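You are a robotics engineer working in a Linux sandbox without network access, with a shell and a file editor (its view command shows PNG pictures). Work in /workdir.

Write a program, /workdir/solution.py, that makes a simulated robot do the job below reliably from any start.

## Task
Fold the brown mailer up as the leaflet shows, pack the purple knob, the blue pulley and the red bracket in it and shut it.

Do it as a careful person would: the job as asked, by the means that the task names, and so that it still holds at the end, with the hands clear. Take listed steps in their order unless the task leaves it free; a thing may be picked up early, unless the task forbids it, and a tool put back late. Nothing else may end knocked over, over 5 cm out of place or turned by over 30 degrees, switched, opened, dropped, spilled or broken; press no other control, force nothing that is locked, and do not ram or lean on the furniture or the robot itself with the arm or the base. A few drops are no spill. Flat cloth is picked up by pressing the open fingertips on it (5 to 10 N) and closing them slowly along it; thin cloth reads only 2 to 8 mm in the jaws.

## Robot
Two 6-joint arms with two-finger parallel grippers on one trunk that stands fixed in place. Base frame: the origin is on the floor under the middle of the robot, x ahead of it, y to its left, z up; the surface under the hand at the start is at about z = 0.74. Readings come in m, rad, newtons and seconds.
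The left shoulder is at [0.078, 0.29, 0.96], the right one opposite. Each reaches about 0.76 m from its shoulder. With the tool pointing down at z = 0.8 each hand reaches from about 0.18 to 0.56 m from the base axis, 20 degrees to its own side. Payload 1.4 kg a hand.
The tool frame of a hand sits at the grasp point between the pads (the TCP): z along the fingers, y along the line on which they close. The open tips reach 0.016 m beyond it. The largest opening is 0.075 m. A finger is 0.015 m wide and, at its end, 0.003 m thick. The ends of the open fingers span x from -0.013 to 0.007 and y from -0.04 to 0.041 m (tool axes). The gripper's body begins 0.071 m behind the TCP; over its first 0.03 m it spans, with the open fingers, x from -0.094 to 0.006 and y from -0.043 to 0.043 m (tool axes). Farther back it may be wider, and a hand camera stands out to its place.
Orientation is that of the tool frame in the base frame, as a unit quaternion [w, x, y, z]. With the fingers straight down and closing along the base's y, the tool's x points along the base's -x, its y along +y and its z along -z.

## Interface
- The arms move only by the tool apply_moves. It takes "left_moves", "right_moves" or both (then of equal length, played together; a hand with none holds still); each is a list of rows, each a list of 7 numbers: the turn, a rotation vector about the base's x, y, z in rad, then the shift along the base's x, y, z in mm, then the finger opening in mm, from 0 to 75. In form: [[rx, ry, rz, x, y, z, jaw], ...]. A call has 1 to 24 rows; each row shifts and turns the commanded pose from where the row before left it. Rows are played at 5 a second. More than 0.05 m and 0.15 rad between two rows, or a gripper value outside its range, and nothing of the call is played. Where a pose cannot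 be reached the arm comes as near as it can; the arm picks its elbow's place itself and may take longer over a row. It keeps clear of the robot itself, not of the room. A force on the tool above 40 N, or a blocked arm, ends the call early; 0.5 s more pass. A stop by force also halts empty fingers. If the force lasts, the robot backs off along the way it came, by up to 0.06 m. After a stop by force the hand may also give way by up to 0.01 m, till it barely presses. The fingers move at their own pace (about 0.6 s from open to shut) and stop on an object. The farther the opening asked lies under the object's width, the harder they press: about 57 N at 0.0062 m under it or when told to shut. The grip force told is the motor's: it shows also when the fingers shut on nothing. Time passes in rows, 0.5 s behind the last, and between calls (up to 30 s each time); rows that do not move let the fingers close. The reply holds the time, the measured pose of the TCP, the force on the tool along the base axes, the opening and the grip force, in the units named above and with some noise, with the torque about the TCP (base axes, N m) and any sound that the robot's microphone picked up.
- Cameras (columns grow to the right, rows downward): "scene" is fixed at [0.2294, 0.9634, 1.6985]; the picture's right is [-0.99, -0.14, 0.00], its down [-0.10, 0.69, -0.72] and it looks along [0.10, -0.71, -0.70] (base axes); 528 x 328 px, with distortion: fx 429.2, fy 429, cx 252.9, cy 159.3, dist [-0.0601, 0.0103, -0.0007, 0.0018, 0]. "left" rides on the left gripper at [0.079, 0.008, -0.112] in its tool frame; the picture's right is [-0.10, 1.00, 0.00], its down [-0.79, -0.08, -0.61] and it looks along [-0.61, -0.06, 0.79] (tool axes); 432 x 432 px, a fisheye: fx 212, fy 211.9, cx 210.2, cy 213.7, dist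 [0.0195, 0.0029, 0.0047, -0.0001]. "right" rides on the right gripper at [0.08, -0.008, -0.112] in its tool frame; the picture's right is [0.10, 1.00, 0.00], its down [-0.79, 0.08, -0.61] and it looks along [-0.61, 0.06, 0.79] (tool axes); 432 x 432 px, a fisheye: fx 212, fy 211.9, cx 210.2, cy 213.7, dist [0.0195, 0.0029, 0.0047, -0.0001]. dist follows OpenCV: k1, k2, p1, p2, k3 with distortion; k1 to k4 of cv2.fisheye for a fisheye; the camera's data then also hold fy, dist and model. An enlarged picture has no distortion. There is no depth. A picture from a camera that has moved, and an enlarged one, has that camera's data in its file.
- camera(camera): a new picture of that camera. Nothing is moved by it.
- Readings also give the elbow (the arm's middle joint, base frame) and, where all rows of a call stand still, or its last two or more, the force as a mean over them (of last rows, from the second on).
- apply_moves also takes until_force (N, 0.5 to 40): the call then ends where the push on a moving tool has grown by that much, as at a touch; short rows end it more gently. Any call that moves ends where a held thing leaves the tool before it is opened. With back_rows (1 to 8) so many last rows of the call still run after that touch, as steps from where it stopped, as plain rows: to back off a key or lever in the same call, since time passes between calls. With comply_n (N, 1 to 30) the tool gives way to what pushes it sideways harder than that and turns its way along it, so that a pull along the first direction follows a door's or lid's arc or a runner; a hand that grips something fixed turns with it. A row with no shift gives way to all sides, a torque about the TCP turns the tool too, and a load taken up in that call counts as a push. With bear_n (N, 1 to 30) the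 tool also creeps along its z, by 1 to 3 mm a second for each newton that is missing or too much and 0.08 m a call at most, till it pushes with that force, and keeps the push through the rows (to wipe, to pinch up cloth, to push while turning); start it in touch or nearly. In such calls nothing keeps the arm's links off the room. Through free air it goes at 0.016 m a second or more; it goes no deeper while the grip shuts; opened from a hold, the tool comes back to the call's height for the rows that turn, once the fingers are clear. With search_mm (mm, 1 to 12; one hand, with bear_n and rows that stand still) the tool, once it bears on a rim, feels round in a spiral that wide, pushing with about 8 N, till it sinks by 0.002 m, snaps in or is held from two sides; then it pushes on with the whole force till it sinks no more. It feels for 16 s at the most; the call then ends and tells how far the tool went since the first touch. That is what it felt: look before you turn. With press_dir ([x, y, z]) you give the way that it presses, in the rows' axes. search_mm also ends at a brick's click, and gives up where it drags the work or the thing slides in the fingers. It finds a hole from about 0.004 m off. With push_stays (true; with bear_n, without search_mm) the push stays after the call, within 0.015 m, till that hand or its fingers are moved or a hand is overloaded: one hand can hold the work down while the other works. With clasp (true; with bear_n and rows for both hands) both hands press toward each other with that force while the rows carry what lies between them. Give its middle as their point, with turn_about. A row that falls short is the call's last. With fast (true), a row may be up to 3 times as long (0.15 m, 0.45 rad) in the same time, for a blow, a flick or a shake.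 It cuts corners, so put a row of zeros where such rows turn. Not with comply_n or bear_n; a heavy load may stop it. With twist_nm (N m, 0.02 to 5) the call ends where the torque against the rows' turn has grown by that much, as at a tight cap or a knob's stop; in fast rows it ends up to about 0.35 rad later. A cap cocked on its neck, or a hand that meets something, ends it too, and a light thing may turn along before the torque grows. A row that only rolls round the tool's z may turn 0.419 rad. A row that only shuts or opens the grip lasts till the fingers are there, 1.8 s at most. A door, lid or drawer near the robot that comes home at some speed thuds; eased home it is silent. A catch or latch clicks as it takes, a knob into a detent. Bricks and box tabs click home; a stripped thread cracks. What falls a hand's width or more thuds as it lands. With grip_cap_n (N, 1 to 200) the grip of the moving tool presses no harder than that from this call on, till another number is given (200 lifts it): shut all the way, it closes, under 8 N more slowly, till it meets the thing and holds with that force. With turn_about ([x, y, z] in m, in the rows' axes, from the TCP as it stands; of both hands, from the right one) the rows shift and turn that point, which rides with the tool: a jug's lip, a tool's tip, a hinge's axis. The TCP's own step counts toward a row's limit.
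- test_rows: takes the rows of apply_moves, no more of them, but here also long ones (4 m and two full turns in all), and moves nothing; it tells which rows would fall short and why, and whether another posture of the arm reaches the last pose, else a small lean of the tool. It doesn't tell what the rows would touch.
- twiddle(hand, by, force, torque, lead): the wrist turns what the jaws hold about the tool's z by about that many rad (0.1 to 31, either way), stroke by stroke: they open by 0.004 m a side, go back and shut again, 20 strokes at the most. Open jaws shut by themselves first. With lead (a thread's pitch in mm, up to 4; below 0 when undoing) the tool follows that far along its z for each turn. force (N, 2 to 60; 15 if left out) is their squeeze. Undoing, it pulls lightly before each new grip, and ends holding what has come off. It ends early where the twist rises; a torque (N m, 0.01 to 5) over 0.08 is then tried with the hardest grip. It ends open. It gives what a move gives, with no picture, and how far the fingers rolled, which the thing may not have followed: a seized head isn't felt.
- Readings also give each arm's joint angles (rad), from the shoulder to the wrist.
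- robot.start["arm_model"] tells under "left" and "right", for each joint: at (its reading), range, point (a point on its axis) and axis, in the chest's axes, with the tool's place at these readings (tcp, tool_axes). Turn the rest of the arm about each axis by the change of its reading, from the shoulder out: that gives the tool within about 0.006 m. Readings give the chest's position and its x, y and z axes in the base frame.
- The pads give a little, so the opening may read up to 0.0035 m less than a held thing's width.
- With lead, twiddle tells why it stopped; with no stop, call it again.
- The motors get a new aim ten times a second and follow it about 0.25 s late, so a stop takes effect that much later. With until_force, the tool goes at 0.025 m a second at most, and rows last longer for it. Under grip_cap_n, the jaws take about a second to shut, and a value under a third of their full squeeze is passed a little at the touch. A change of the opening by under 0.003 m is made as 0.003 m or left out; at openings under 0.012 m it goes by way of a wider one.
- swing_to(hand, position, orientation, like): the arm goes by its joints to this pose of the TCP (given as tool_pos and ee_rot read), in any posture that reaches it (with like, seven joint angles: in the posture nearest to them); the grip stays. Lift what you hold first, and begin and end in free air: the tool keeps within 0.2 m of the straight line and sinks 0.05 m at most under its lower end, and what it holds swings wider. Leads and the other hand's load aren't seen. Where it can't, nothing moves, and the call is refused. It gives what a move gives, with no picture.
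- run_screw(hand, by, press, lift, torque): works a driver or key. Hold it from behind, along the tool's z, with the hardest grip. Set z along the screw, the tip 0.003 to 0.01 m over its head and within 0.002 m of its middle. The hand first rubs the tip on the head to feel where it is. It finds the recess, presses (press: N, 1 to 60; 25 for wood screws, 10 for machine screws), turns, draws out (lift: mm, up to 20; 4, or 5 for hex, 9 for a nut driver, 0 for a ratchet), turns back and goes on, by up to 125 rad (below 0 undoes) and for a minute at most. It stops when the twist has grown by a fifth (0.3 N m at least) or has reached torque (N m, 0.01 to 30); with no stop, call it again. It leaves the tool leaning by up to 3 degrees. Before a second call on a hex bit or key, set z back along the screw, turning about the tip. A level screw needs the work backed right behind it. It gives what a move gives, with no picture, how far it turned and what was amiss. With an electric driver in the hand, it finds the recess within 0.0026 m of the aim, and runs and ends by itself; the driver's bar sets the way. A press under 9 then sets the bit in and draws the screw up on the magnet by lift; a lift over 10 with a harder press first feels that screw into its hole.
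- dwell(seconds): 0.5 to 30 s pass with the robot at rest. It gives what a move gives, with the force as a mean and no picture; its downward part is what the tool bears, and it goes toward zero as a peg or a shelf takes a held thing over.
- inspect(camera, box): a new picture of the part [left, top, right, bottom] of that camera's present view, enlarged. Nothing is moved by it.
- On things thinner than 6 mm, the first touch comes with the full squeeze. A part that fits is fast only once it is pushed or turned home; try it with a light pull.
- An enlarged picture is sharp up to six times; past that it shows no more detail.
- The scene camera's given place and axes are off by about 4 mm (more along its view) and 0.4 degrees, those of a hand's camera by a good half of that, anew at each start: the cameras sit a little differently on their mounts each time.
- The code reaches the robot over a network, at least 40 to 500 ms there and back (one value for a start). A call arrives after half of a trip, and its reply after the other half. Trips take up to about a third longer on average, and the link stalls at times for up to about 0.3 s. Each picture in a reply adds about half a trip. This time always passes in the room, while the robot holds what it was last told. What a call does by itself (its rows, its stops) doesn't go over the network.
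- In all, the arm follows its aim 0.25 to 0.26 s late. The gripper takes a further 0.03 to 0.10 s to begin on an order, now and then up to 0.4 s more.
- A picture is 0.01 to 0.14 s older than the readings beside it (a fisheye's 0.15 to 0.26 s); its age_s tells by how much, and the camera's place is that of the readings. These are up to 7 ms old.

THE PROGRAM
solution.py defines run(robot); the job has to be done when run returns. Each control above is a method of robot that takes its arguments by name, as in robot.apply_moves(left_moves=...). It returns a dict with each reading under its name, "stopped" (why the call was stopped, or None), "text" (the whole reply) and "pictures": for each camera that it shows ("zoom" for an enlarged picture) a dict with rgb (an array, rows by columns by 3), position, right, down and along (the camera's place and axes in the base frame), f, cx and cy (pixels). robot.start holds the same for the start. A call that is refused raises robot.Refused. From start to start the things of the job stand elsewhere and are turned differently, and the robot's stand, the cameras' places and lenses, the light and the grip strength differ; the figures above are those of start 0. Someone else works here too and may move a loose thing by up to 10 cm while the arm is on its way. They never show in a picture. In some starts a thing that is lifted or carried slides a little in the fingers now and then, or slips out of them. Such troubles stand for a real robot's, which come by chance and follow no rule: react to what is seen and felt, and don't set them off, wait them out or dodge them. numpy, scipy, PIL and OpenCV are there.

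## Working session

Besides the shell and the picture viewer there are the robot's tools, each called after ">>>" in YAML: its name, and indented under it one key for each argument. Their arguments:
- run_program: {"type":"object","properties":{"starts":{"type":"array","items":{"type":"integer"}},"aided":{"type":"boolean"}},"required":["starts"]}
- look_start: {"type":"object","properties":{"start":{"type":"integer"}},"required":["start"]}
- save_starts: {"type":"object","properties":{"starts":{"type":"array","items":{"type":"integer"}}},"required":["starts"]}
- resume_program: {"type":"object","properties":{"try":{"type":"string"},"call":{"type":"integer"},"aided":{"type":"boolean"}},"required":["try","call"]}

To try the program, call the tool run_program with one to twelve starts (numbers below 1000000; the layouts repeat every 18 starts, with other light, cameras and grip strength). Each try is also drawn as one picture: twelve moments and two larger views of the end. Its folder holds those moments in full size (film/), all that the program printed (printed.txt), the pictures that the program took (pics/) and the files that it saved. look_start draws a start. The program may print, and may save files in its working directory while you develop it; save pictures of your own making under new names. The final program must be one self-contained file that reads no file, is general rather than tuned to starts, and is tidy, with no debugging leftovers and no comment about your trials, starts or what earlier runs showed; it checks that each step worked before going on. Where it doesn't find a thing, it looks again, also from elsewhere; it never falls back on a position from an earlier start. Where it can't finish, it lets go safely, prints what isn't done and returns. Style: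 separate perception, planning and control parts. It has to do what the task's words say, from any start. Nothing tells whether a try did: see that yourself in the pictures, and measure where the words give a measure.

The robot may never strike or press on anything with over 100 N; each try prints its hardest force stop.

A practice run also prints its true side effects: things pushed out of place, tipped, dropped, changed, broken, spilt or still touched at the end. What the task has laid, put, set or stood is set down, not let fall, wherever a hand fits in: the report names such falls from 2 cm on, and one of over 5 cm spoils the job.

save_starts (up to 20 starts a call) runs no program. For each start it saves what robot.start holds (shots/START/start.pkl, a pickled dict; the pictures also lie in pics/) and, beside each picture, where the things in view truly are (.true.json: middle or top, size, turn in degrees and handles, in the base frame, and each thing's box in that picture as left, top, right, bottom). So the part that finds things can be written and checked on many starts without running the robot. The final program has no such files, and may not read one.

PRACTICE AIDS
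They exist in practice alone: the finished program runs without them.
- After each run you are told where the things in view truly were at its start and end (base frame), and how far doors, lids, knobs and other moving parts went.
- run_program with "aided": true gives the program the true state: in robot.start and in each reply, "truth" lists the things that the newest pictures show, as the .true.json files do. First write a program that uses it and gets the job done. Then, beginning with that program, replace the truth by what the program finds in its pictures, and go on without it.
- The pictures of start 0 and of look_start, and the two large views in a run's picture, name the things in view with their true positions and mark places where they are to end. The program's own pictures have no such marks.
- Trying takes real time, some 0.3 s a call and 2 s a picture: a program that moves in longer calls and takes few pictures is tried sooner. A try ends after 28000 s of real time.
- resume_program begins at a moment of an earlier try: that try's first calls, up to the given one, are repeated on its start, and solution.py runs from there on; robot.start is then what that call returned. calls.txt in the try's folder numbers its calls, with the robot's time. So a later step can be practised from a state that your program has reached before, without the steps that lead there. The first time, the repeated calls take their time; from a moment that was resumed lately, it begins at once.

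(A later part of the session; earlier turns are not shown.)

```bash
cd /workdir; cat src/4_control.py src/1_geometry.py
```

```text
# ======================================================================================
# Control
# ======================================================================================

NO_PUSH = (0.0, 0.0, 0.0)
ROWS_PER_CALL = 24

# What a hand grips, the opening that it read and, for a part, the tool's height while it stands on the table.
Hold = namedtuple("Hold", "thing width height")
# The joints at an aim, the way in which they last turned and how far beyond them they are sent.
Order = namedtuple("Order", "joints travel lead jaw")


def down(force):
    return np.array([0.0, 0.0, -force])


@dataclass(frozen=True)
class Aim:
    """A true pose of the tool, its opening, the force that its tip exerts and the mm per row on the way there."""
    pose: np.ndarray
    jaw: float = 0.0
    push: np.ndarray = field(default_factory=lambda: np.zeros(3))
    step: float = 30.0

    def but(self, **changes):
        return replace(self, **changes)

    def eased(self):
        return replace(self, push=np.zeros(3))

    def backed_off(self, distance, step=25):
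        return Aim(self.pose @ shift(z=-distance), self.jaw, step=step)

    def rows_to(self, goal):
        needs = (np.linalg.norm(goal.pose[:3, 3] - self.pose[:3, 3]) / goal.step,
                 np.linalg.norm(turn_between(self.pose, goal.pose)) / 0.11,
                 np.linalg.norm(goal.push - self.push) / 6, abs(goal.jaw - self.jaw) / 25)
        return max(1, int(np.ceil(max(needs))))

    def towards(self, goal, share):
        return Aim(blend(self.pose, goal.pose, share), self.jaw + share * (goal.jaw - self.jaw),
                   self.push + share * (goal.push - self.push), goal.step)


def read_pose(reply, name):
    w, *axis = reply[name + "_ee_rot"]
    turn = unit(axis) * 2 * np.arctan2(np.linalg.norm(axis), w)
    return make_pose(rotation(turn), 1000 * np.array(reply[name + "_tool_pos"]))


class Hand:
    """One arm's readings and aims. Its joints are springs with friction, so the order lies beyond the aim."""

    STIFFNESS = np.array([80, 80, 80, 10, 10, 10.0])
    FRICTION_LAG = np.radians([0.35, 0.8, 0.8, 0.6, 0.45, 0.45])
    LONGEST_LEAD = 115.0  # beyond this the robot takes the arm to be blocked

    def __init__(self, name, start):
        self.name = name
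        self.side = 1 if name == "left" else -1
        self.kinematics = Kinematics(start["arm_model"][name], 1000 * np.array(start["chest position"]))
        self.arm = Arm(self.kinematics, inverse(read_pose(start, name)) @ given_pose(start["pictures"][name]))
        self.hold = None
        self.astray = False
        self.read(start)
        self.rest_here(self.width)

    def own(self, panel):
        """The name of this hand's panel of a pair."""
        return panel if self.side > 0 else panel + "_r"

    def own_folds(self, **angles):
        return {self.own(crease): angle for crease, angle in angles.items()}

    def read(self, reply):
        self.read_pose = read_pose(reply, self.name)
        self.joints = self.kinematics.solve(self.read_pose, np.array(reply[self.name + "_joint angles"])[Kinematics.JOINTS])[0]
        self.width = 1000 * reply[self.name + "_grip_width"]

    def rest_here(self, jaw):
        self.commanded = self.read_pose
        self.aim = Aim(self.tool(), min(jaw, 75.0))
        self.order = Order(self.joints, np.zeros(6), np.zeros(6), self.aim.jaw)

    def tool(self):
        return self.arm.tool(self.joints)

    def tip_error(self):
        return transform(self.tool(), [0, 0, TIP]) - transform(self.aim.pose, [0, 0, TIP])

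    def learn(self, camera_pose):
        misses = self.arm.learn(self.joints, camera_pose)
        self.aim = self.aim.but(pose=self.arm.tool(self.order.joints))
        return misses

    def orders(self, path):
        joints = settled = self.order.joints
        travel, orders = self.order.travel, []
        for aim in path:
            joints, miss, _ = self.arm.solve(aim.pose, joints)
            if miss > (3 if aim.step < 30 else 30):
                raise Setback(f"the {self.name} arm cannot reach its aim")
            turning = np.abs(joints - settled) > np.radians(0.12)
            travel = np.where(turning, np.sign(joints - settled), 0.8 * travel)
            settled = np.where(turning, joints, settled)
            jacobian = self.kinematics.tip_jacobian(joints)
            spring = aim.push @ jacobian / 1000 / self.STIFFNESS
            spring *= min(1, self.LONGEST_LEAD / max(np.linalg.norm(jacobian @ spring), 1))
            orders.append(Order(joints, travel, self.FRICTION_LAG * travel + spring, aim.jaw))
        return orders

    def command(self, order):
        return self.kinematics.forward(np.clip(order.joints + order.lead, *self.kinematics.limits.T))

    def rows(self, orders):
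        """The rows that give these orders, and the commanded pose at which they end."""
        rows, now = [], self.commanded
        for order in orders:
            pose = self.command(order)
            turn, step = turn_between(now, pose), pose[:3, 3] - now[:3, 3]
            share = min(1, 0.148 / max(np.linalg.norm(turn), 1e-9), 49.5 / max(np.linalg.norm(step), 1e-9))
            now = make_pose(rotation(share * turn) @ now[:3, :3], now[:3, 3] + share * step)
            rows.append([float(number) for number in (*(share * turn), *(share * step), np.clip(order.jaw, 0, 75))])
        return rows, now


class Driver:
    """Plays aims on the robot and takes its pictures."""

    def __init__(self, robot):
        self.robot = robot
        self.hands = (Hand("left", robot.start), Hand("right", robot.start))
        self.clicks = 0

    def move(self, aims, wait=0):
        """Leads each hand through its list of aims; lists of equal length keep in step. Then waits some rows."""
        paths = self._paths(aims, wait)
        length, done, restarts = len(next(iter(paths.values()))), 0, 0
        orders = {hand: hand.orders(paths[hand]) if hand in paths else [hand.order] * length for hand in self.hands}
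        while done < length:
            end = min(done + ROWS_PER_CALL, length)
            stop = self._play(orders, done, end)["stopped"]
            row = re.search(r"row (\d+)", stop or "")
            reached = done + int(row.group(1)) if row else end
            for hand in self.hands:
                hand.order = orders[hand][reached - 1]
            for hand, path in paths.items():
                hand.aim = path[reached - 1]
            if stop:
                self._after_stop(stop, restarts)
                restarts += 1
            done = reached - 1 if stop else end
            self._check_holds()

    def dwell(self, seconds):
        self._read(self.robot.dwell(seconds=seconds))
        self._check_holds()

    def restate(self, hand):
        """After a stop the robot's command is known only roughly; a swing to it, in free air, sets it exactly."""
        turn = rotation_vector(hand.commanded)
        angle = np.linalg.norm(turn)
        self._read(self.robot.swing_to(hand=hand.name, position=(hand.commanded[:3, 3] / 1000).tolist(),
                                       orientation=np.r_[np.cos(angle / 2), np.sin(angle / 2) * unit(turn)].tolist(),
                                       like=np.insert(hand.joints, 2, 0).tolist()))
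        hand.astray = False

    def picture(self, hand):
        """A picture from a hand's camera, at the camera's true pose."""
        return Picture(self.robot.camera(camera=hand.name)["pictures"][hand.name], hand.arm.camera(hand.joints))

    def scene_picture(self):
        return Picture(self.robot.camera(camera="scene")["pictures"]["scene"])

    @staticmethod
    def _paths(aims, wait):
        counts = {hand: [start.rows_to(goal) for start, goal in zip([hand.aim] + goals, goals)]
                  for hand, goals in aims.items()}
        if len({len(goals) for goals in aims.values()}) == 1:
            counts = dict.fromkeys(aims, np.max(list(counts.values()), 0))
        paths = {hand: [start.towards(goal, (row + 1) / count)
                        for start, goal, count in zip([hand.aim] + goals, goals, counts[hand]) for row in range(count)]
                 for hand, goals in aims.items()}
        length = max(map(len, paths.values())) + wait
        return {hand: path + path[-1:] * (length - len(path)) for hand, path in paths.items()}

    def _play(self, orders, start, end):
        """Plays some of the orders. Where their leads would seem to meet the robot, the pushes are eased."""
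        for _ in range(5):
            plans = {hand: hand.rows(sequence[start:end]) for hand, sequence in orders.items()}
            moves = {hand.name + "_moves": rows for hand, (rows, _) in plans.items()}
            shortfall = re.search(r"fall short: rows? (\d+)", self.robot.test_rows(**moves)["text"])
            if not shortfall:
                break
            first = start + max(int(shortfall.group(1)) - 2, 0)
            for sequence in orders.values():
                sequence[first:] = [order._replace(lead=0.75 * order.lead) for order in sequence[first:]]
        else:
            raise Setback("an arm would meet the robot or the other arm")
        reply = self.robot.apply_moves(**moves)
        for hand, (_, pose) in plans.items():
            hand.commanded = pose
        self._read(reply)
        return reply

    def _read(self, reply):
        for hand in self.hands:
            hand.read(reply)
        self.clicks += str(reply.get("heard", "")).count("click")

    def _after_stop(self, stop, restarts):
        """Card that springs away from closing jaws stops a call too; only then does the move go on."""
        for hand in self.hands:
            hand.commanded, hand.astray = hand.read_pose, True
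        if "left the tool" not in stop or restarts >= 4:
            for hand in self.hands:
                hand.rest_here(hand.aim.jaw)
            raise Setback(stop)

    def _check_holds(self):
        for hand in self.hands:
            if hand.hold and hand.width < hand.hold.width / 2:
                hand.hold = None
                raise Setback(f"the {hand.name} hand lost its hold")


"""Folds a flat mailer into a box, packs three parts in it and shuts it.

Lengths are in mm, angles in degrees and forces in N unless a name says otherwise.
The box frame has its origin under the middle of the floor; u points to the lid,
v to the left and z up. Work on one side is written for the left hand and is
mirrored for the right one.
"""
import itertools
import re
from collections import namedtuple
from dataclasses import dataclass, field, replace

import cv2
import numpy as np
from scipy.optimize import least_squares, minimize


class Setback(Exception):
    """A step did not do what it should have done."""


# ======================================================================================
# Geometry
# ======================================================================================

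TABLE = 740.0
MIRROR = np.diag([1.0, -1.0, 1.0, 1.0])


def sind(angle):
    return np.sin(np.radians(angle))


def cosd(angle):
    return np.cos(np.radians(angle))


def unit(vectors):
    vectors = np.asarray(vectors, float)
    return vectors / np.maximum(np.linalg.norm(vectors, axis=-1, keepdims=True), 1e-12)


def rotation(vector):
    """The matrix of a rotation vector in rad."""
    return cv2.Rodrigues(np.asarray(vector, float))[0]


def rotation_vector(matrix):
    return cv2.Rodrigues(np.ascontiguousarray(matrix[:3, :3]))[0].ravel()


def rot_x(angle):
    return rotation([np.radians(angle), 0, 0])


def rot_y(angle):
    return rotation([0, np.radians(angle), 0])


def rot_z(angle):
    return rotation([0, 0, np.radians(angle)])


def nearest_rotation(matrix):
    left, _, right = np.linalg.svd(matrix)
    return left @ right


def make_pose(turn=None, place=(0, 0, 0)):
    pose = np.eye(4)
    if turn is not None:
        pose[:3, :3] = turn
    pose[:3, 3] = place
    return pose


def shift(x=0, y=0, z=0):
    return make_pose(None, (x, y, z))


def small_motion(numbers):
    """The pose of three shifts followed by a rotation vector in degrees."""
    return make_pose(rotation(np.radians(numbers[3:6])), numbers[:3])


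def inverse(pose):
    return make_pose(pose[:3, :3].T, -pose[:3, :3].T @ pose[:3, 3])


def transform(pose, points):
    return np.asarray(points, float) @ pose[:3, :3].T + pose[:3, 3]


def turn_about(point, axis, angle):
    turn = rotation(np.asarray(axis, float) * np.radians(angle))
    return make_pose(turn, point - turn @ np.asarray(point, float))


def turn_between(start, end):
    """The rotation vector, in base axes, that leads from one pose to another."""
    return rotation_vector(end[:3, :3] @ start[:3, :3].T)


def blend(start, end, share):
    turn = rotation(share * turn_between(start, end)) @ start[:3, :3]
    return make_pose(turn, start[:3, 3] + share * (end[:3, 3] - start[:3, 3]))


def heading(pose):
    return np.degrees(np.arctan2(-pose[0, 1], pose[1, 1]))


def on_table(x, y, yaw=0):
    return make_pose(rot_z(yaw), (x, y, TABLE))


def laid_flat(pose):
    return on_table(pose[0, 3], pose[1, 3], heading(pose))


def near(pose, other, distance, angle):
    return np.linalg.norm((pose - other)[:3, 3]) < distance and np.degrees(np.linalg.norm(turn_between(pose, other))) < angle


def in_polygon(points, polygon):
    sides = np.roll(polygon, -1, 0) - polygon
    to = points[:, None, :2] - polygon
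    spans = (to[..., 1] < 0) != (to[..., 1] < sides[:, 1])
    before = to[..., 0] < sides[:, 0] * to[..., 1] / np.where(sides[:, 1] == 0, 1e-9, sides[:, 1])
    return (spans & before).sum(1) % 2 == 1
```

```bash
cd /workdir; cat src/2_models.py
```

```text
# ======================================================================================
# Models: the mailer, the parts, the hand and the arm
# ======================================================================================

CARD = 2.8
BACK_U, LID_U, TUCK_U = 61.5, 119.0, 238.6
WALL_V, WING_V, INNER_V = 95.0, 87.0, 163.0
WALL_HEIGHT = 61.0

Panel = namedtuple("Panel", "parent hinge axis outline")


def make_panels():
    """The blank's panels as they lie flat. Those on the right end in '_r'."""
    notch = [(-120 + 10.5 * sind(a), 10.5 * cosd(a)) for a in range(0, 181, 30)]
    corner = [(269 + 22 * sind(a), -60.7 - 22 * cosd(a)) for a in np.linspace(0, 90, 5)]
    tuck = [(TUCK_U, -82.7)] + corner
    ear = [(64.8, 95), (117.3, 95), (115.3, 127.8), (101.7, 152.5), (68.7, 152.5), (64.8, 148.5)]
    inner = [(58.7, 163), (56, 219), (44, 219), (42, 222.3), (22.7, 222.3), (21, 219)]
    wing = [(122, 87.3), (231.7, 87.3), (215, 136), (172.7, 136), (157.7, 128.5), (144.3, 120),
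            (134.3, 112), (127.7, 103.5), (123.7, 95)]
    middle = {
        "floor": (None, (0, 0), (0, 0), [(-61.5, -98.2), (61.5, -98.2), (61.5, 98.2), (-61.5, 98.2)]),
        "front": ("floor", (-BACK_U, 0), (0, 1),
                  [(-61.5, -95.3), (-61.5, 95.3), (-120, 95.3)] + notch + [(-120, -95.3)]),
        "back": ("floor", (BACK_U, 0), (0, -1), [(61.5, -95.3), (119.2, -95.3), (119.2, 95.3), (61.5, 95.3)]),
        "lid": ("back", (LID_U, 0), (0, -1), [(119.2, -87.3), (238.6, -87.3), (238.6, 87.3), (119.2, 87.3)]),
        "tuck": ("lid", (TUCK_U, 0), (0, -1), tuck + [(u, -v) for u, v in tuck[::-1]]),
    }
    left = {
        "back_ear": ("back", WALL_V, ear),
        "front_ear": ("front", WALL_V, [(-u - 0.3, v) for u, v in ear[::-1]]),
        "outer": ("floor", 98.3, [(-61.5, 98.2), (61.5, 98.2), (63, 103.5), (63, 156.4), (-63, 156.4), (-63, 103.5)]),
        "top": ("outer", 156.4, [(-58.7, 156.4), (58.7, 156.4), (58.7, 163), (-58.7, 163)]),
        "inner": ("top", INNER_V, inner + [(-u, v) for u, v in inner[::-1]]),
        "wing": ("lid", WING_V, wing),
    }
    table = dict(middle)
    for name, (parent, v, outline) in left.items():
        table[name] = (parent, (0, v), (1, 0), outline)
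        table[name + "_r"] = (parent if parent in middle else parent + "_r", (0, -v), (-1, 0),
                              [(u, -w) for u, w in outline[::-1]])
    return {name: Panel(parent, np.array([*hinge, CARD / 2]), np.array([*axis, 0.0]), np.array(outline, float))
            for name, (parent, hinge, axis, outline) in table.items()}


PANELS = make_panels()


def panel_pose(name, folds):
    """Where a panel's flat coordinates lie in the box frame when the creases have these angles."""
    panel = PANELS[name]
    if panel.parent is None:
        return np.eye(4)
    return panel_pose(panel.parent, folds) @ turn_about(panel.hinge, panel.axis, folds.get(name, 0))


def lineage(name):
    """The creases that move a panel."""
    return [] if PANELS[name].parent is None else [name] + lineage(PANELS[name].parent)


@dataclass
class Box:
    """The mailer's pose in the base frame and the angles of its creases."""
    pose: np.ndarray
    folds: dict = field(default_factory=dict)

    def __getitem__(self, crease):
        return self.folds.get(crease, 0.0)

    def panel(self, name):
        return self.pose @ panel_pose(name, self.folds)

    def folded(self, **angles):
        return Box(self.pose, {**self.folds, **angles})

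    def placed(self, pose):
        return Box(pose, self.folds)


def prism(outline, low, high):
    return np.array([(x, y, z) for x, y in outline for z in (low, high)], float)


def disc(radius, low, high):
    return prism([(radius * cosd(a), radius * sind(a)) for a in range(0, 360, 20)], low, high)


# hues: the part's range on a circle of 180; hull: its corners as it lies on the table;
# grip_yaws: the tool's turns about the part at which the jaws hold it well (None: any);
# widths: what the jaws may read on it; slot: its place in the box.
Part = namedtuple("Part", "name hues hull grip_yaws widths slot")
PART_HEIGHT, PART_RADIUS = 20.0, 30.0
PARTS = (
    Part("purple knob", (119, 148), np.vstack([disc(22, 0, 10), disc(9, 10, 20)]), None, (12, 49), (7, 0)),
    Part("blue pulley", (99, 118), disc(21, 0, 20), None, (30, 46), (-16, -39)),
    Part("red bracket", (168, 186), prism([(-31, -15), (31, -15), (0, 16)], 0, 20), (0, 180), (20, 46), (-14, 39)),
)

TIP = 16.0
TOOL_DOWN = np.diag([-1.0, 1.0, -1.0])


def make_finger():
    """Points on the faces of one finger in tool axes; y = 0 is its pad."""
    stations = [-41, -30, -20, -10, 0, 8, 16]
    depths = np.arange(16, -41, -2.0)
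    backs = np.interp(depths, stations, [-70, -52, -42, -32, -23, -15, -7])
    thicknesses = np.interp(depths, stations, [22, 18, 13, 9, 5.5, 4, 2.5])
    return np.array([(x, y, z) for z, back, thickness in zip(depths, backs, thicknesses)
                     for x in np.linspace(back, 5, 6) for y in (0, thickness)])


FINGER = make_finger()


def finger_points(jaw, finger=0):
    """Points of the finger on the tool's +y side (1), its -y side (-1) or of both (0)."""
    points = FINGER + [0, jaw / 2, 0]
    return np.concatenate([points * [1, side, 1] for side in ((finger,) if finger else (1, -1))])


def hand_points(jaw):
    """Points on the fingers, the gripper's body, the wrist and the camera in tool axes."""
    half = max(46, 36 + jaw / 2)
    body = prism(itertools.product((-96, -60, -26, 8), (-half, 0, half)), -96, -61)
    wrist = np.vstack([disc(32, low, low + 35)[::3] for low in (-145, -200)]) + [-44, 0, 0]
    camera = prism(itertools.product((66, 98), (-24, 24)), -138, -100)
    return np.vstack([finger_points(jaw)[::7], body, wrist, camera])


class Kinematics:
    """The six working joints of one arm, as its readings give them."""

    JOINTS = [0, 1, 3, 4, 5, 6]
    STRAIGHTEST_ELBOW = np.radians(26)

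    def __init__(self, model, chest):
        self.reference = np.array(model["at"])[self.JOINTS]
        self.limits = np.array(model["range"])[self.JOINTS]
        self.limits[2, 0] = self.STRAIGHTEST_ELBOW
        self.points = 1000 * np.array(model["point"])[self.JOINTS] + chest
        self.axes = unit(np.array(model["axis"])[self.JOINTS])
        self.tool = make_pose(nearest_rotation(np.array(model["tool_axes"]).T), 1000 * np.array(model["tcp"]) + chest)

    def chain(self, joints):
        """The tool's pose, a point on each joint's axis and the axes."""
        turn, place = np.eye(3), np.zeros(3)
        points, axes = np.empty((6, 3)), np.empty((6, 3))
        for i, angle in enumerate(joints - self.reference):
            points[i], axes[i] = turn @ self.points[i] + place, turn @ self.axes[i]
            turn = turn @ rotation(self.axes[i] * angle)
            place = points[i] - turn @ self.points[i]
        return make_pose(turn, place) @ self.tool, points, axes

    def forward(self, joints):
        return self.chain(joints)[0]

    def tip_jacobian(self, joints):
        tool, points, axes = self.chain(joints)
        return np.cross(axes, transform(tool, [0, 0, TIP]) - points).T

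    def solve(self, goal, joints, limits=None):
        """The joints nearest to a pose, and by how many mm and degrees they miss it.

        At a joint's limit the fingertip keeps its place and the turn gives way.
        """
        low, high = (self.limits if limits is None else limits).T
        joints = np.clip(joints, low, high)
        weights = np.array([1, 1, 1, 25, 25, 25.0])
        for _ in range(40):
            tool, points, axes = self.chain(joints)
            tip = transform(tool, [0, 0, TIP])
            jacobian = np.hstack([np.cross(axes, tip - points), axes]).T * weights[:, None]
            error = np.r_[transform(goal, [0, 0, TIP]) - tip, turn_between(tool, goal)] * weights
            free = np.ones(6, bool)
            for _ in range(3):
                step, columns = np.zeros(6), jacobian[:, free]
                step[free] = np.linalg.solve(columns.T @ columns + 2 * np.eye(free.sum()), columns.T @ error)
                blocked = ((joints <= low) & (step < 0)) | ((joints >= high) & (step > 0))
                if not blocked.any():
                    break
                free &= ~blocked
            size = np.abs(step).max()
            if size < 2e-5:
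                break
            joints = np.clip(joints + step * min(1, 0.25 / size), low, high)
        return joints, np.linalg.norm(error[:3]), np.degrees(np.linalg.norm(error[3:]) / 25)


class Arm:
    """Maps joint readings to where the tool and its camera truly are.

    The errors are joint offsets, a small motion of the shoulder and one of the camera on its
    mount; they are fitted to sightings of the camera's true pose. The wrist sags under gravity.
    """

    ERROR_SPREAD = np.array([0.3, 0.3, 0.4, 4, 4, 4, 20, 20, 20, 0.6, 0.6, 1.5, 2, 2, 4, 0.3, 0.3, 0.4])
    SAG_PER_NM = np.radians([0, 0.05, 0.05, 0.6, 1.4, 0])
    LINK_MASSES = np.array([1.4, 1.0, 0.45, 0.4, 0.75])
    LIMIT_MARGIN = np.radians([3, 3, 7, 3, 3, 3])

    def __init__(self, kinematics, given_mount):
        self.kinematics = kinematics
        self.given_mount = given_mount
        self.sightings = []
        self._set_errors(np.zeros(18))

    def _set_errors(self, errors):
        shoulder = shift(*self.kinematics.points[0])
        self.errors = errors
        self.base = shoulder @ small_motion(errors[6:12]) @ inverse(shoulder)
        self.mount = self.given_mount @ small_motion(errors[12:])

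    def _sag(self, joints):
        tool, points, axes = self.kinematics.chain(joints)
        centres = np.vstack([(points[1:4] + points[2:5]) / 2, points[4], transform(tool, [-40, 0, -110])])
        levers = centres[None] - points[:, None]
        torques = (levers[..., 0] * axes[:, None, 1] - levers[..., 1] * axes[:, None, 0]) * self.LINK_MASSES * 9.81e-3
        return self.SAG_PER_NM * np.triu(torques, -1).sum(1)

    def _offsets(self, joints):
        return np.radians(self.errors[:6]) + self._sag(joints)

    def tool(self, joints):
        return self.base @ self.kinematics.forward(joints + self._offsets(joints))

    def camera(self, joints):
        return self.tool(joints) @ self.mount

    def solve(self, goal, joints):
        """The readings at which the tool truly has this pose, and the miss in mm and degrees."""
        for _ in range(2):
            offsets = self._offsets(joints)
            limits = self.kinematics.limits + offsets[:, None] + np.outer(self.LIMIT_MARGIN, (1, -1))
            true_joints, miss, lean = self.kinematics.solve(inverse(self.base) @ goal, joints + offsets, limits)
            joints = true_joints - offsets
        return joints, miss, lean

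    def learn(self, joints, camera_pose):
        """Adds a sighting and fits the errors anew; returns each sighting's remaining miss in mm."""
        self.sightings.append((joints + self._sag(joints), camera_pose))
        return self._fit()

    def forget_worst(self):
        del self.sightings[self._fit().argmax()]
        return self._fit()

    def _fit(self):
        def residuals(errors):
            self._set_errors(errors)
            misses = []
            for sagged, seen in self.sightings:
                tool, true = self.base @ self.kinematics.forward(sagged + np.radians(errors[:6])), seen @ inverse(self.mount)
                misses.append(np.r_[true[:3, 3] - tool[:3, 3], np.degrees(turn_between(tool, true)) / 0.2])
            return np.r_[np.ravel(misses), errors / self.ERROR_SPREAD]

        best = least_squares(residuals, self.errors, x_scale=self.ERROR_SPREAD, loss="soft_l1", f_scale=2)
        self._set_errors(best.x)
        return np.linalg.norm(best.fun[:-18].reshape(-1, 6), axis=1)
```

```bash
cd /workdir; cat src/5_planning.py
```

```text
# ======================================================================================
# Planning
# ======================================================================================

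PAD_MIDDLE = np.array([-1.5, 0, TIP])


def attitude(yaw, lean_u=0, lean_v=0):
    """The tool pointing down with the blade's back at this yaw, its body then leaned toward u and v."""
    return rotation(np.radians([-lean_v, lean_u, 0])) @ rot_z(yaw) @ TOOL_DOWN


def square_attitude(yaw, lean_u=0, lean_v=0):
    """Like attitude, but at a yaw of 90 the pads stay parallel to the creases that run along v."""
    return rot_y(lean_u) @ rot_x(-lean_v) @ rot_z(yaw) @ TOOL_DOWN


def tip_pose(point, turn, jaw=0, finger=0):
    """The tool with one fingertip (0: the middle of both) over a point, its lowest corner at the point's height."""
    tip = PAD_MIDDLE + [0, finger * jaw / 2, 0]
    sides = (tip[1], tip[1] + 2.5 * finger) if finger else (-jaw / 2 - 2.5, jaw / 2 + 2.5)
    place = point - turn @ tip
    place[2] = point[2] - min((turn @ [x, y, TIP])[2] for x in (-7, 4) for y in sides)
    return make_pose(turn, place)


def behind(panel, folds, spot, turn, jaw=0, finger=0, gap=0):
    """The tool whose finger touches a panel's outer face, with the fingertip over a spot of the panel."""
    frame = panel_pose(panel, folds)
    tool = make_pose(turn, transform(frame, [*spot, 0]) - turn @ (PAD_MIDDLE + [0, finger * jaw / 2, 0]))
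    points = transform(inverse(frame) @ tool, finger_points(jaw, finger))
    depth = points[in_polygon(points, PANELS[panel].outline), 2].max()
    return shift(*(-(depth + gap) * frame[:3, 2])) @ tool


def tilt(angle):
    """The box frame with its front raised about the back crease."""
    return turn_about((BACK_U, 0, CARD / 2), (0, 1, 0), angle)


def viewing(camera, target):
    """The tool whose camera stands at one point and sees another, clear of its own fingers."""
    line = np.subtract(target, camera)
    lean = np.degrees(np.arctan2(np.hypot(line[0], line[1]), -line[2])) - 8
    turn = rot_z(np.degrees(np.arctan2(line[1], line[0]))) @ attitude(0, -lean)
    return make_pose(turn, camera - turn @ [79, 0, -112])


class Reach:
    """Makes aims for one hand from poses in a frame, as the left hand sees it."""

    def __init__(self, hand, frame):
        self.mirror = np.eye(4) if hand.side > 0 else MIRROR
        self.frame = frame @ self.mirror

    def vector(self, vector):
        return self.frame[:3, :3] @ np.asarray(vector, float)

    def local(self, pose):
        return inverse(self.frame) @ pose @ self.mirror

    def pose(self, tool, jaw=0, push=NO_PUSH, step=14):
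        return Aim(self.frame @ tool @ self.mirror, jaw, self.vector(push), step)

    def tip(self, point, turn, jaw=0, finger=0, push=NO_PUSH, step=30):
        return self.pose(tip_pose(point, turn, jaw, finger), jaw, push, step)

    def beside(self, aim, offset, step=30):
        return Aim(shift(*self.vector(offset)) @ aim.pose, aim.jaw, step=step)


class WingGrip:
    """The poses of a hand that pinches the lid's wing and so steers the lid and the back wall.

    The pads turn on the card as the wall comes up: 'twist' is the tool's turn about them.
    """

    PAD = np.array([-3, 0, 5.0])

    def __init__(self, hand):
        self.hand = hand
        self.along, self.aside = 182.0, 0.0

    def tool(self, back, wing, twist, lid=0):
        turn = rot_x(-90) @ rot_y(twist) @ TOOL_DOWN
        grip = make_pose(turn, [self.along, 120, CARD / 2] - turn @ self.PAD)
        return shift(y=self.aside) @ panel_pose("wing", {"back": back, "lid": lid, "wing": wing}) @ grip

    def aim(self, frame, back, wing, twist, lid=0, push=NO_PUSH, jaw=0, step=14):
        return Reach(self.hand, frame).pose(self.tool(back, wing, twist, lid), jaw, push, step)

    def pry(self, frame, v, z, push=NO_PUSH, step=30):
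        """The outer finger's pad at the flat wing's edge."""
        return Reach(self.hand, frame).tip((197, v, z), attitude(0, -18, 8), 46, 1, push, step)

    def fork(self, frame, v, z, push=NO_PUSH, step=8):
        """The open jaws round the wing's raised edge; the place is that of the lower fingertip."""
        turn = self.tool(0, 35, self.first_twist(frame))[:3, :3]
        return Reach(self.hand, frame).pose(make_pose(turn, [185, v, z] - turn @ (PAD_MIDDLE + [0, 25, 0])), 50, push, step)

    def pinch(self, frame):
        return self.aim(frame, 0, 35, self.first_twist(frame))

    def raising(self, room, frames, back, wing=None, lid=0):
        """The aims for this angle of the back wall in each frame, with one twist that the arm can keep in all."""
        wing = np.interp(back, [20, 45, 60, 75, 98], [35, 30, 25, 18, 10]) if wing is None else wing
        wanted = np.interp(back, [20, 45, 55, 75, 98], [-14, -5, 10, 18, 22])
        best, best_merit = None, -np.inf
        for twist in sorted(range(-35, 51, 5), key=lambda option: abs(option - wanted)):
            if 10 - 0.4 * abs(twist - wanted) > best_merit:
                aims = [self.aim(frame, back, wing, twist, lid) for frame in frames]
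                merit = min(room.margin(self.hand, aims), 10) - 0.4 * abs(twist - wanted)
                if merit > best_merit:
                    best, best_merit = aims, merit
        return best

    def first_twist(self, frame):
        """The wrist cannot point the fingers back at the robot."""
        return -14 + np.clip(self.hand.side * heading(frame) + 5, -20, 0)

    def refit(self, frame, back, wing):
        """Takes over where the pads truly sit, given the folds that the hand was sent to make."""
        true = transform(Reach(self.hand, frame).local(self.hand.tool()), self.PAD)
        planned = transform(self.tool(back, wing, 0), self.PAD)
        radii = [np.hypot(point[0] - BACK_U, point[2] - CARD / 2) for point in (true, planned)]
        self.along += np.clip(radii[0] - radii[1], -6, 6)
        self.aside += np.clip(true[1] - planned[1], -12, 12)


class FrontGrip:
    """The poses of a hand that pinches the front wall."""

    SPOT = 70

    def __init__(self, hand, v=SPOT):
        self.hand = hand
        turn = rot_y(-90) @ square_attitude(-90, 0, 22)
        self.grip = make_pose(turn, [-92, v, CARD / 2] - turn @ PAD_MIDDLE)

    def aim(self, frame, front, push=NO_PUSH, jaw=0, step=14):
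        return Reach(self.hand, frame).pose(panel_pose("front", {"front": front}) @ self.grip, jaw, push, step)

    def refit(self, frame):
        """Takes over where the pads truly sit; returns the wall's angle, which is that of the pads."""
        tool = Reach(self.hand, frame).local(self.hand.tool())
        front = np.degrees(np.arctan2(tool[0, 1], tool[2, 1]))
        self.grip = inverse(panel_pose("front", {"front": front})) @ tool
        return front


def curl_pose(outer, top, inner, lean_v, jaw=0, gap=None):
    """The tool whose inner finger leads the inner wall round, and its opening.

    With a gap, the jaws open until the other finger stands that far off the outer wall.
    """
    folds = {"outer": outer, "top": top, "inner": inner}
    turn = attitude(0, np.interp(outer + top, [60, 135], [-12, -24]), lean_v)
    for _ in range(1 if gap is None else 4):
        tool = behind("inner", folds, (-22, INNER_V + 42), turn, jaw, -1)
        if gap is not None:
            points = transform(tool, finger_points(jaw, 1))
            low = points[points[:, 2] < max(60, points[:, 2].min() + 1)]
            jaw = float(np.clip(jaw + (99.7 + gap - low[:, 1].min()) / cosd(lean_v), 0, 74))
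    return tool, jaw


def cage_pose(back, lid, tuck, lean_u, depth, jaw=None):
    """The tool with one fingertip on the tuck flap, so far from its crease, and the other finger on the lid."""
    folds = {"back": back, "lid": lid, "tuck": tuck}
    turn = square_attitude(-90, lean_u, 26)
    across = turn[:, 1] * np.sign(turn[0, 1])
    fingertip = transform(panel_pose("tuck", folds), [TUCK_U + depth, -10, 0])
    if jaw is None:
        frame = panel_pose("lid", folds)
        to_corner = transform(frame, [240, -10, 0]) - fingertip
        jaw = float(np.clip(max(to_corner @ frame[:3, 2] / (across @ frame[:3, 2]), to_corner @ across), 8, 74))
    return make_pose(turn, fingertip + across * jaw / 2 - turn @ PAD_MIDDLE), jaw


def pressing(hand, frame, u, v, turn, force):
    """The aims above a spot of the mailer, close over it, on it and pressing it; the attitude is in base axes."""
    reach = Reach(hand, shift(*transform(Reach(hand, frame).frame, (u, v, 0))))
    return [reach.tip((0, 0, 30), turn), reach.tip((0, 0, 9), turn, step=11), reach.tip((0, 0, CARD), turn, step=3.5),
            reach.tip((0, 0, CARD), turn, push=down(force))]


def pressing_lid(hand, frame):
    return pressing(hand, frame, 165, 24, attitude(0, -18, 22), 19)


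def pressing_floor(hand, frame):
    """The way of holding the floor down that fits between the trunk and the rising lid."""
    return pressing(hand, frame, max(-30, 268 - frame[0, 3]), 0, attitude(-90, -12, 30), 13)


@dataclass(frozen=True)
class Grasp:
    """How a hand stands on a part: its yaw in base axes and its lean toward its camera."""
    hand: Hand
    yaw: float
    lean: float

    def aim(self, place, height, jaw=0, push=NO_PUSH, step=30):
        turn = rot_z(self.yaw) @ attitude(0, -self.lean)
        return Aim(tip_pose(np.r_[place[:2], TABLE + height], turn), jaw, np.array(push), step)

    def way_from(self, start, place, height, jaw=0, step=30):
        """The aims that lead over a place, turning the way round that the wrist can go."""
        halfway = replace(self, yaw=(heading(start.pose) + self.yaw) / 2)
        return [halfway.aim((transform(start.pose, PAD_MIDDLE) + np.r_[place[:2], 0]) / 2, height, jaw, step=step),
                self.aim(place, height, jaw, step=step)]


class Room:
    """What the arms keep clear of: the trunk, all that is not bare mat, loose parts and the open box."""

    TRUNK_FRONT, TRUNK_TOP = 160, 850
    BOX_BLOCKS = (((0, 0, 0), (66, 102, 62)), ((72, 0, 0), (24, 138, 235)))
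    PACKING_LEAN, OPENING, HOVER = 28, 64, 105

    def __init__(self, mat, parts=(), box=None):
        self.mat, self.parts, self.box = mat, list(parts), box

    def clearance(self, points):
        height, on_mat = points[:, 2] - TABLE, self.mat.depth(points)
        gaps = [np.maximum(on_mat, height - np.clip(70 - 0.8 * on_mat, 70, 150)),
                np.linalg.norm(np.maximum(points[:, ::2] - [self.TRUNK_FRONT, self.TRUNK_TOP], 0), axis=1) - 30]
        gaps += [np.maximum(np.linalg.norm(points[:, :2] - part[:2, 3], axis=1) - PART_RADIUS, height - PART_HEIGHT)
                 for part in self.parts]
        if self.box is not None:
            local = transform(inverse(self.box), points)
            gaps += [(np.abs(local - middle) - half).max(1) for middle, half in self.BOX_BLOCKS]
        return np.min(gaps, 0)

    def margin(self, hand, aims):
        """The least room in mm that the arm has at these aims; a degree to a joint's limit counts as 3 mm."""
        joints, margins = np.radians([20, 20, 90, 40, 90, 0]), []
        low, high = hand.kinematics.limits.T
        for aim in aims:
            joints, miss, lean = hand.arm.solve(aim.pose, joints)
            spare = np.degrees(np.minimum(joints - low, high - joints) - Arm.LIMIT_MARGIN).min()
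            axes = hand.kinematics.chain(joints)[1]
            margins += [3 * (spare - lean) - 20 * miss, self.clearance(transform(aim.pose, hand_points(aim.jaw))).min(),
                        self.clearance(np.linspace(axes[2], axes[3], 6)).min() - 35]
        return min(margins)

    def best_grasp(self, hand, place, yaws, leans=(28, 14, 38, 0)):
        """The grasp nearest to the one that packing needs that has room enough, and its margin."""
        def awkwardness(grasp):
            return 0.3 * abs(grasp.lean - self.PACKING_LEAN) + 0.04 * abs(grasp.yaw)

        best, best_margin, best_merit = None, 0, -np.inf
        for grasp in sorted((Grasp(hand, yaw, lean) for yaw in yaws for lean in leans), key=awkwardness):
            if 16 - awkwardness(grasp) <= best_merit:
                break
            aims = [grasp.aim(place, height, self.OPENING) for height in (2, self.HOVER)]
            if self.box is not None:
                aims += [aims[1].towards(beside_box(hand, self.box), share) for share in (0.3, 0.6)]
            margin = self.margin(hand, aims)
            if min(margin, 16) - awkwardness(grasp) > best_merit:
                best, best_margin, best_merit = grasp, margin, min(margin, 16) - awkwardness(grasp)
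        return best, best_margin

    def carrying_height(self, start, end):
        way = np.c_[np.linspace(start[:2], end[:2], 12), np.full(12, TABLE + 40)]
        return 40 if self.mat.depth(way).min() > 35 else 100


def beside_box(hand, frame, jaw=0):
    return Reach(hand, frame).tip((-25, 245, Room.HOVER), attitude(0, -Room.PACKING_LEAN), jaw)


ANY_YAW = range(-100, 101, 20)


def grip_yaws(part, pose):
    if part.grip_yaws is None:
        return ANY_YAW
    return [(heading(pose) + yaw + 180) % 360 - 180 for yaw in part.grip_yaws]


class Layout:
    """Which hand leads, where the mailer lies for each side and for packing, and where the parts can wait."""

    FOLDING_X, PACKING_X = 395, 372
    FLAPS = prism([(u, side * v) for u, v in ((-120, 152), (-58, 222), (58, 222), (120, 152)) for side in (1, -1)], 0, 0)
    HAND_ROOM = prism(itertools.product((-130, 120), (0, 275)), 0, 0)

    def __init__(self, hands, mat, start):
        self.hands, self.mat, self.start, self.blank = hands, mat, start, TableMap()
        for polygon in OUTLINE.polygons(Box(start)):
            self.blank.mark_hull(polygon)
        self.leader, self.follower = max(itertools.permutations(hands), key=lambda pair: self.lead_margin(*pair, start))
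        self.first, self.second = (self.folding_place(hand) for hand in (self.leader, self.follower))
        self.packing = on_table(self.PACKING_X, np.clip((self.first + self.second)[1, 3] / 2, -50, 50))
        self.busy = TableMap()
        for before, after in ((start, self.first), (self.first, self.second), (self.second, self.packing)):
            for share in np.linspace(0.1, 1, 10):
                self.busy.mark_hull(transform(blend(before, after, share), self.FLAPS))
        for hand, place in ((self.leader, self.first), (self.follower, self.second)):
            self.busy.mark_hull(transform(Reach(hand, place).frame, self.HAND_ROOM))
        points = np.vstack([transform(aim.pose, hand_points(aim.jaw)) for aim in self.wing_aims(self.leader, start)])
        self.busy.mark_hull(points[points[:, 2] < TABLE + PART_HEIGHT + 10])

    @staticmethod
    def wing_aims(hand, start):
        grip = WingGrip(hand)
        return [grip.pry(start, 146, 0), grip.fork(start, 150, 30), grip.fork(start, 143, 2), grip.pinch(start),
                grip.aim(start, 75, 18, 20)]

    def lead_margin(self, hand, helper, start):
        room = Room(self.mat)
        return min(room.margin(hand, self.wing_aims(hand, start)),
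                   room.margin(helper, pressing_lid(helper, start)[:1] + pressing_floor(helper, start)[:2]) + 10)

    def folding_place(self, hand):
        """Near the robot's middle, with bare mat under both flaps and under the hand that folds one."""
        needed = np.array([(u, hand.side * v) for u in range(-90, 91, 15) for v in range(-240, 351, 10)])

        def cost(y):
            return np.mean(self.mat.depth(needed + (self.FOLDING_X, y)) < 5) + (y / 1000) ** 2

        return on_table(self.FOLDING_X, min(range(-120, 121, 5), key=cost))

    def hand_for(self, pose):
        return self.hands[int(pose[1, 3] < self.packing[1, 3])]

    def in_the_way(self, part, pose):
        later = Room(self.mat, box=self.packing)
        return (self.busy.depth(pose[:3, 3]) > -PART_RADIUS
                or later.best_grasp(self.hand_for(pose), pose[:3, 3], grip_yaws(part, pose))[1] < 0)

    def waiting_place(self, grasp, origin, others):
        """A free place near by, out of the way, where the part can be taken again; and how to set it down there."""
        hand, spots = grasp.hand, TableMap.CELLS[::2, ::2].reshape(-1, 2)
        reach = np.linalg.norm(spots - hand.kinematics.points[0, :2], axis=1)
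        spots = spots[(reach < 590) & (spots[:, 0] > 210) & (hand.side * (spots[:, 1] - self.packing[1, 3]) > 170)]
        free = np.min([self.mat.depth(spots), -self.busy.depth(spots), -self.blank.depth(spots)]
                      + [np.linalg.norm(spots - other[:2, 3], axis=1) - 45 for other in others], 0) - PART_RADIUS
        merits = np.minimum(free, 15) - np.linalg.norm(spots - origin[:2], axis=1) / 40
        later, options = Room(self.mat, others, self.packing), []
        for index in np.argsort(-merits)[:40]:
            setting, margin = later.best_grasp(hand, spots[index], ANY_YAW, (grasp.lean,))
            options.append((min(margin, free[index]), spots[index], setting))
            if options[-1][0] > 10:
                break
        return max(options, key=lambda option: option[0])[1:]
```

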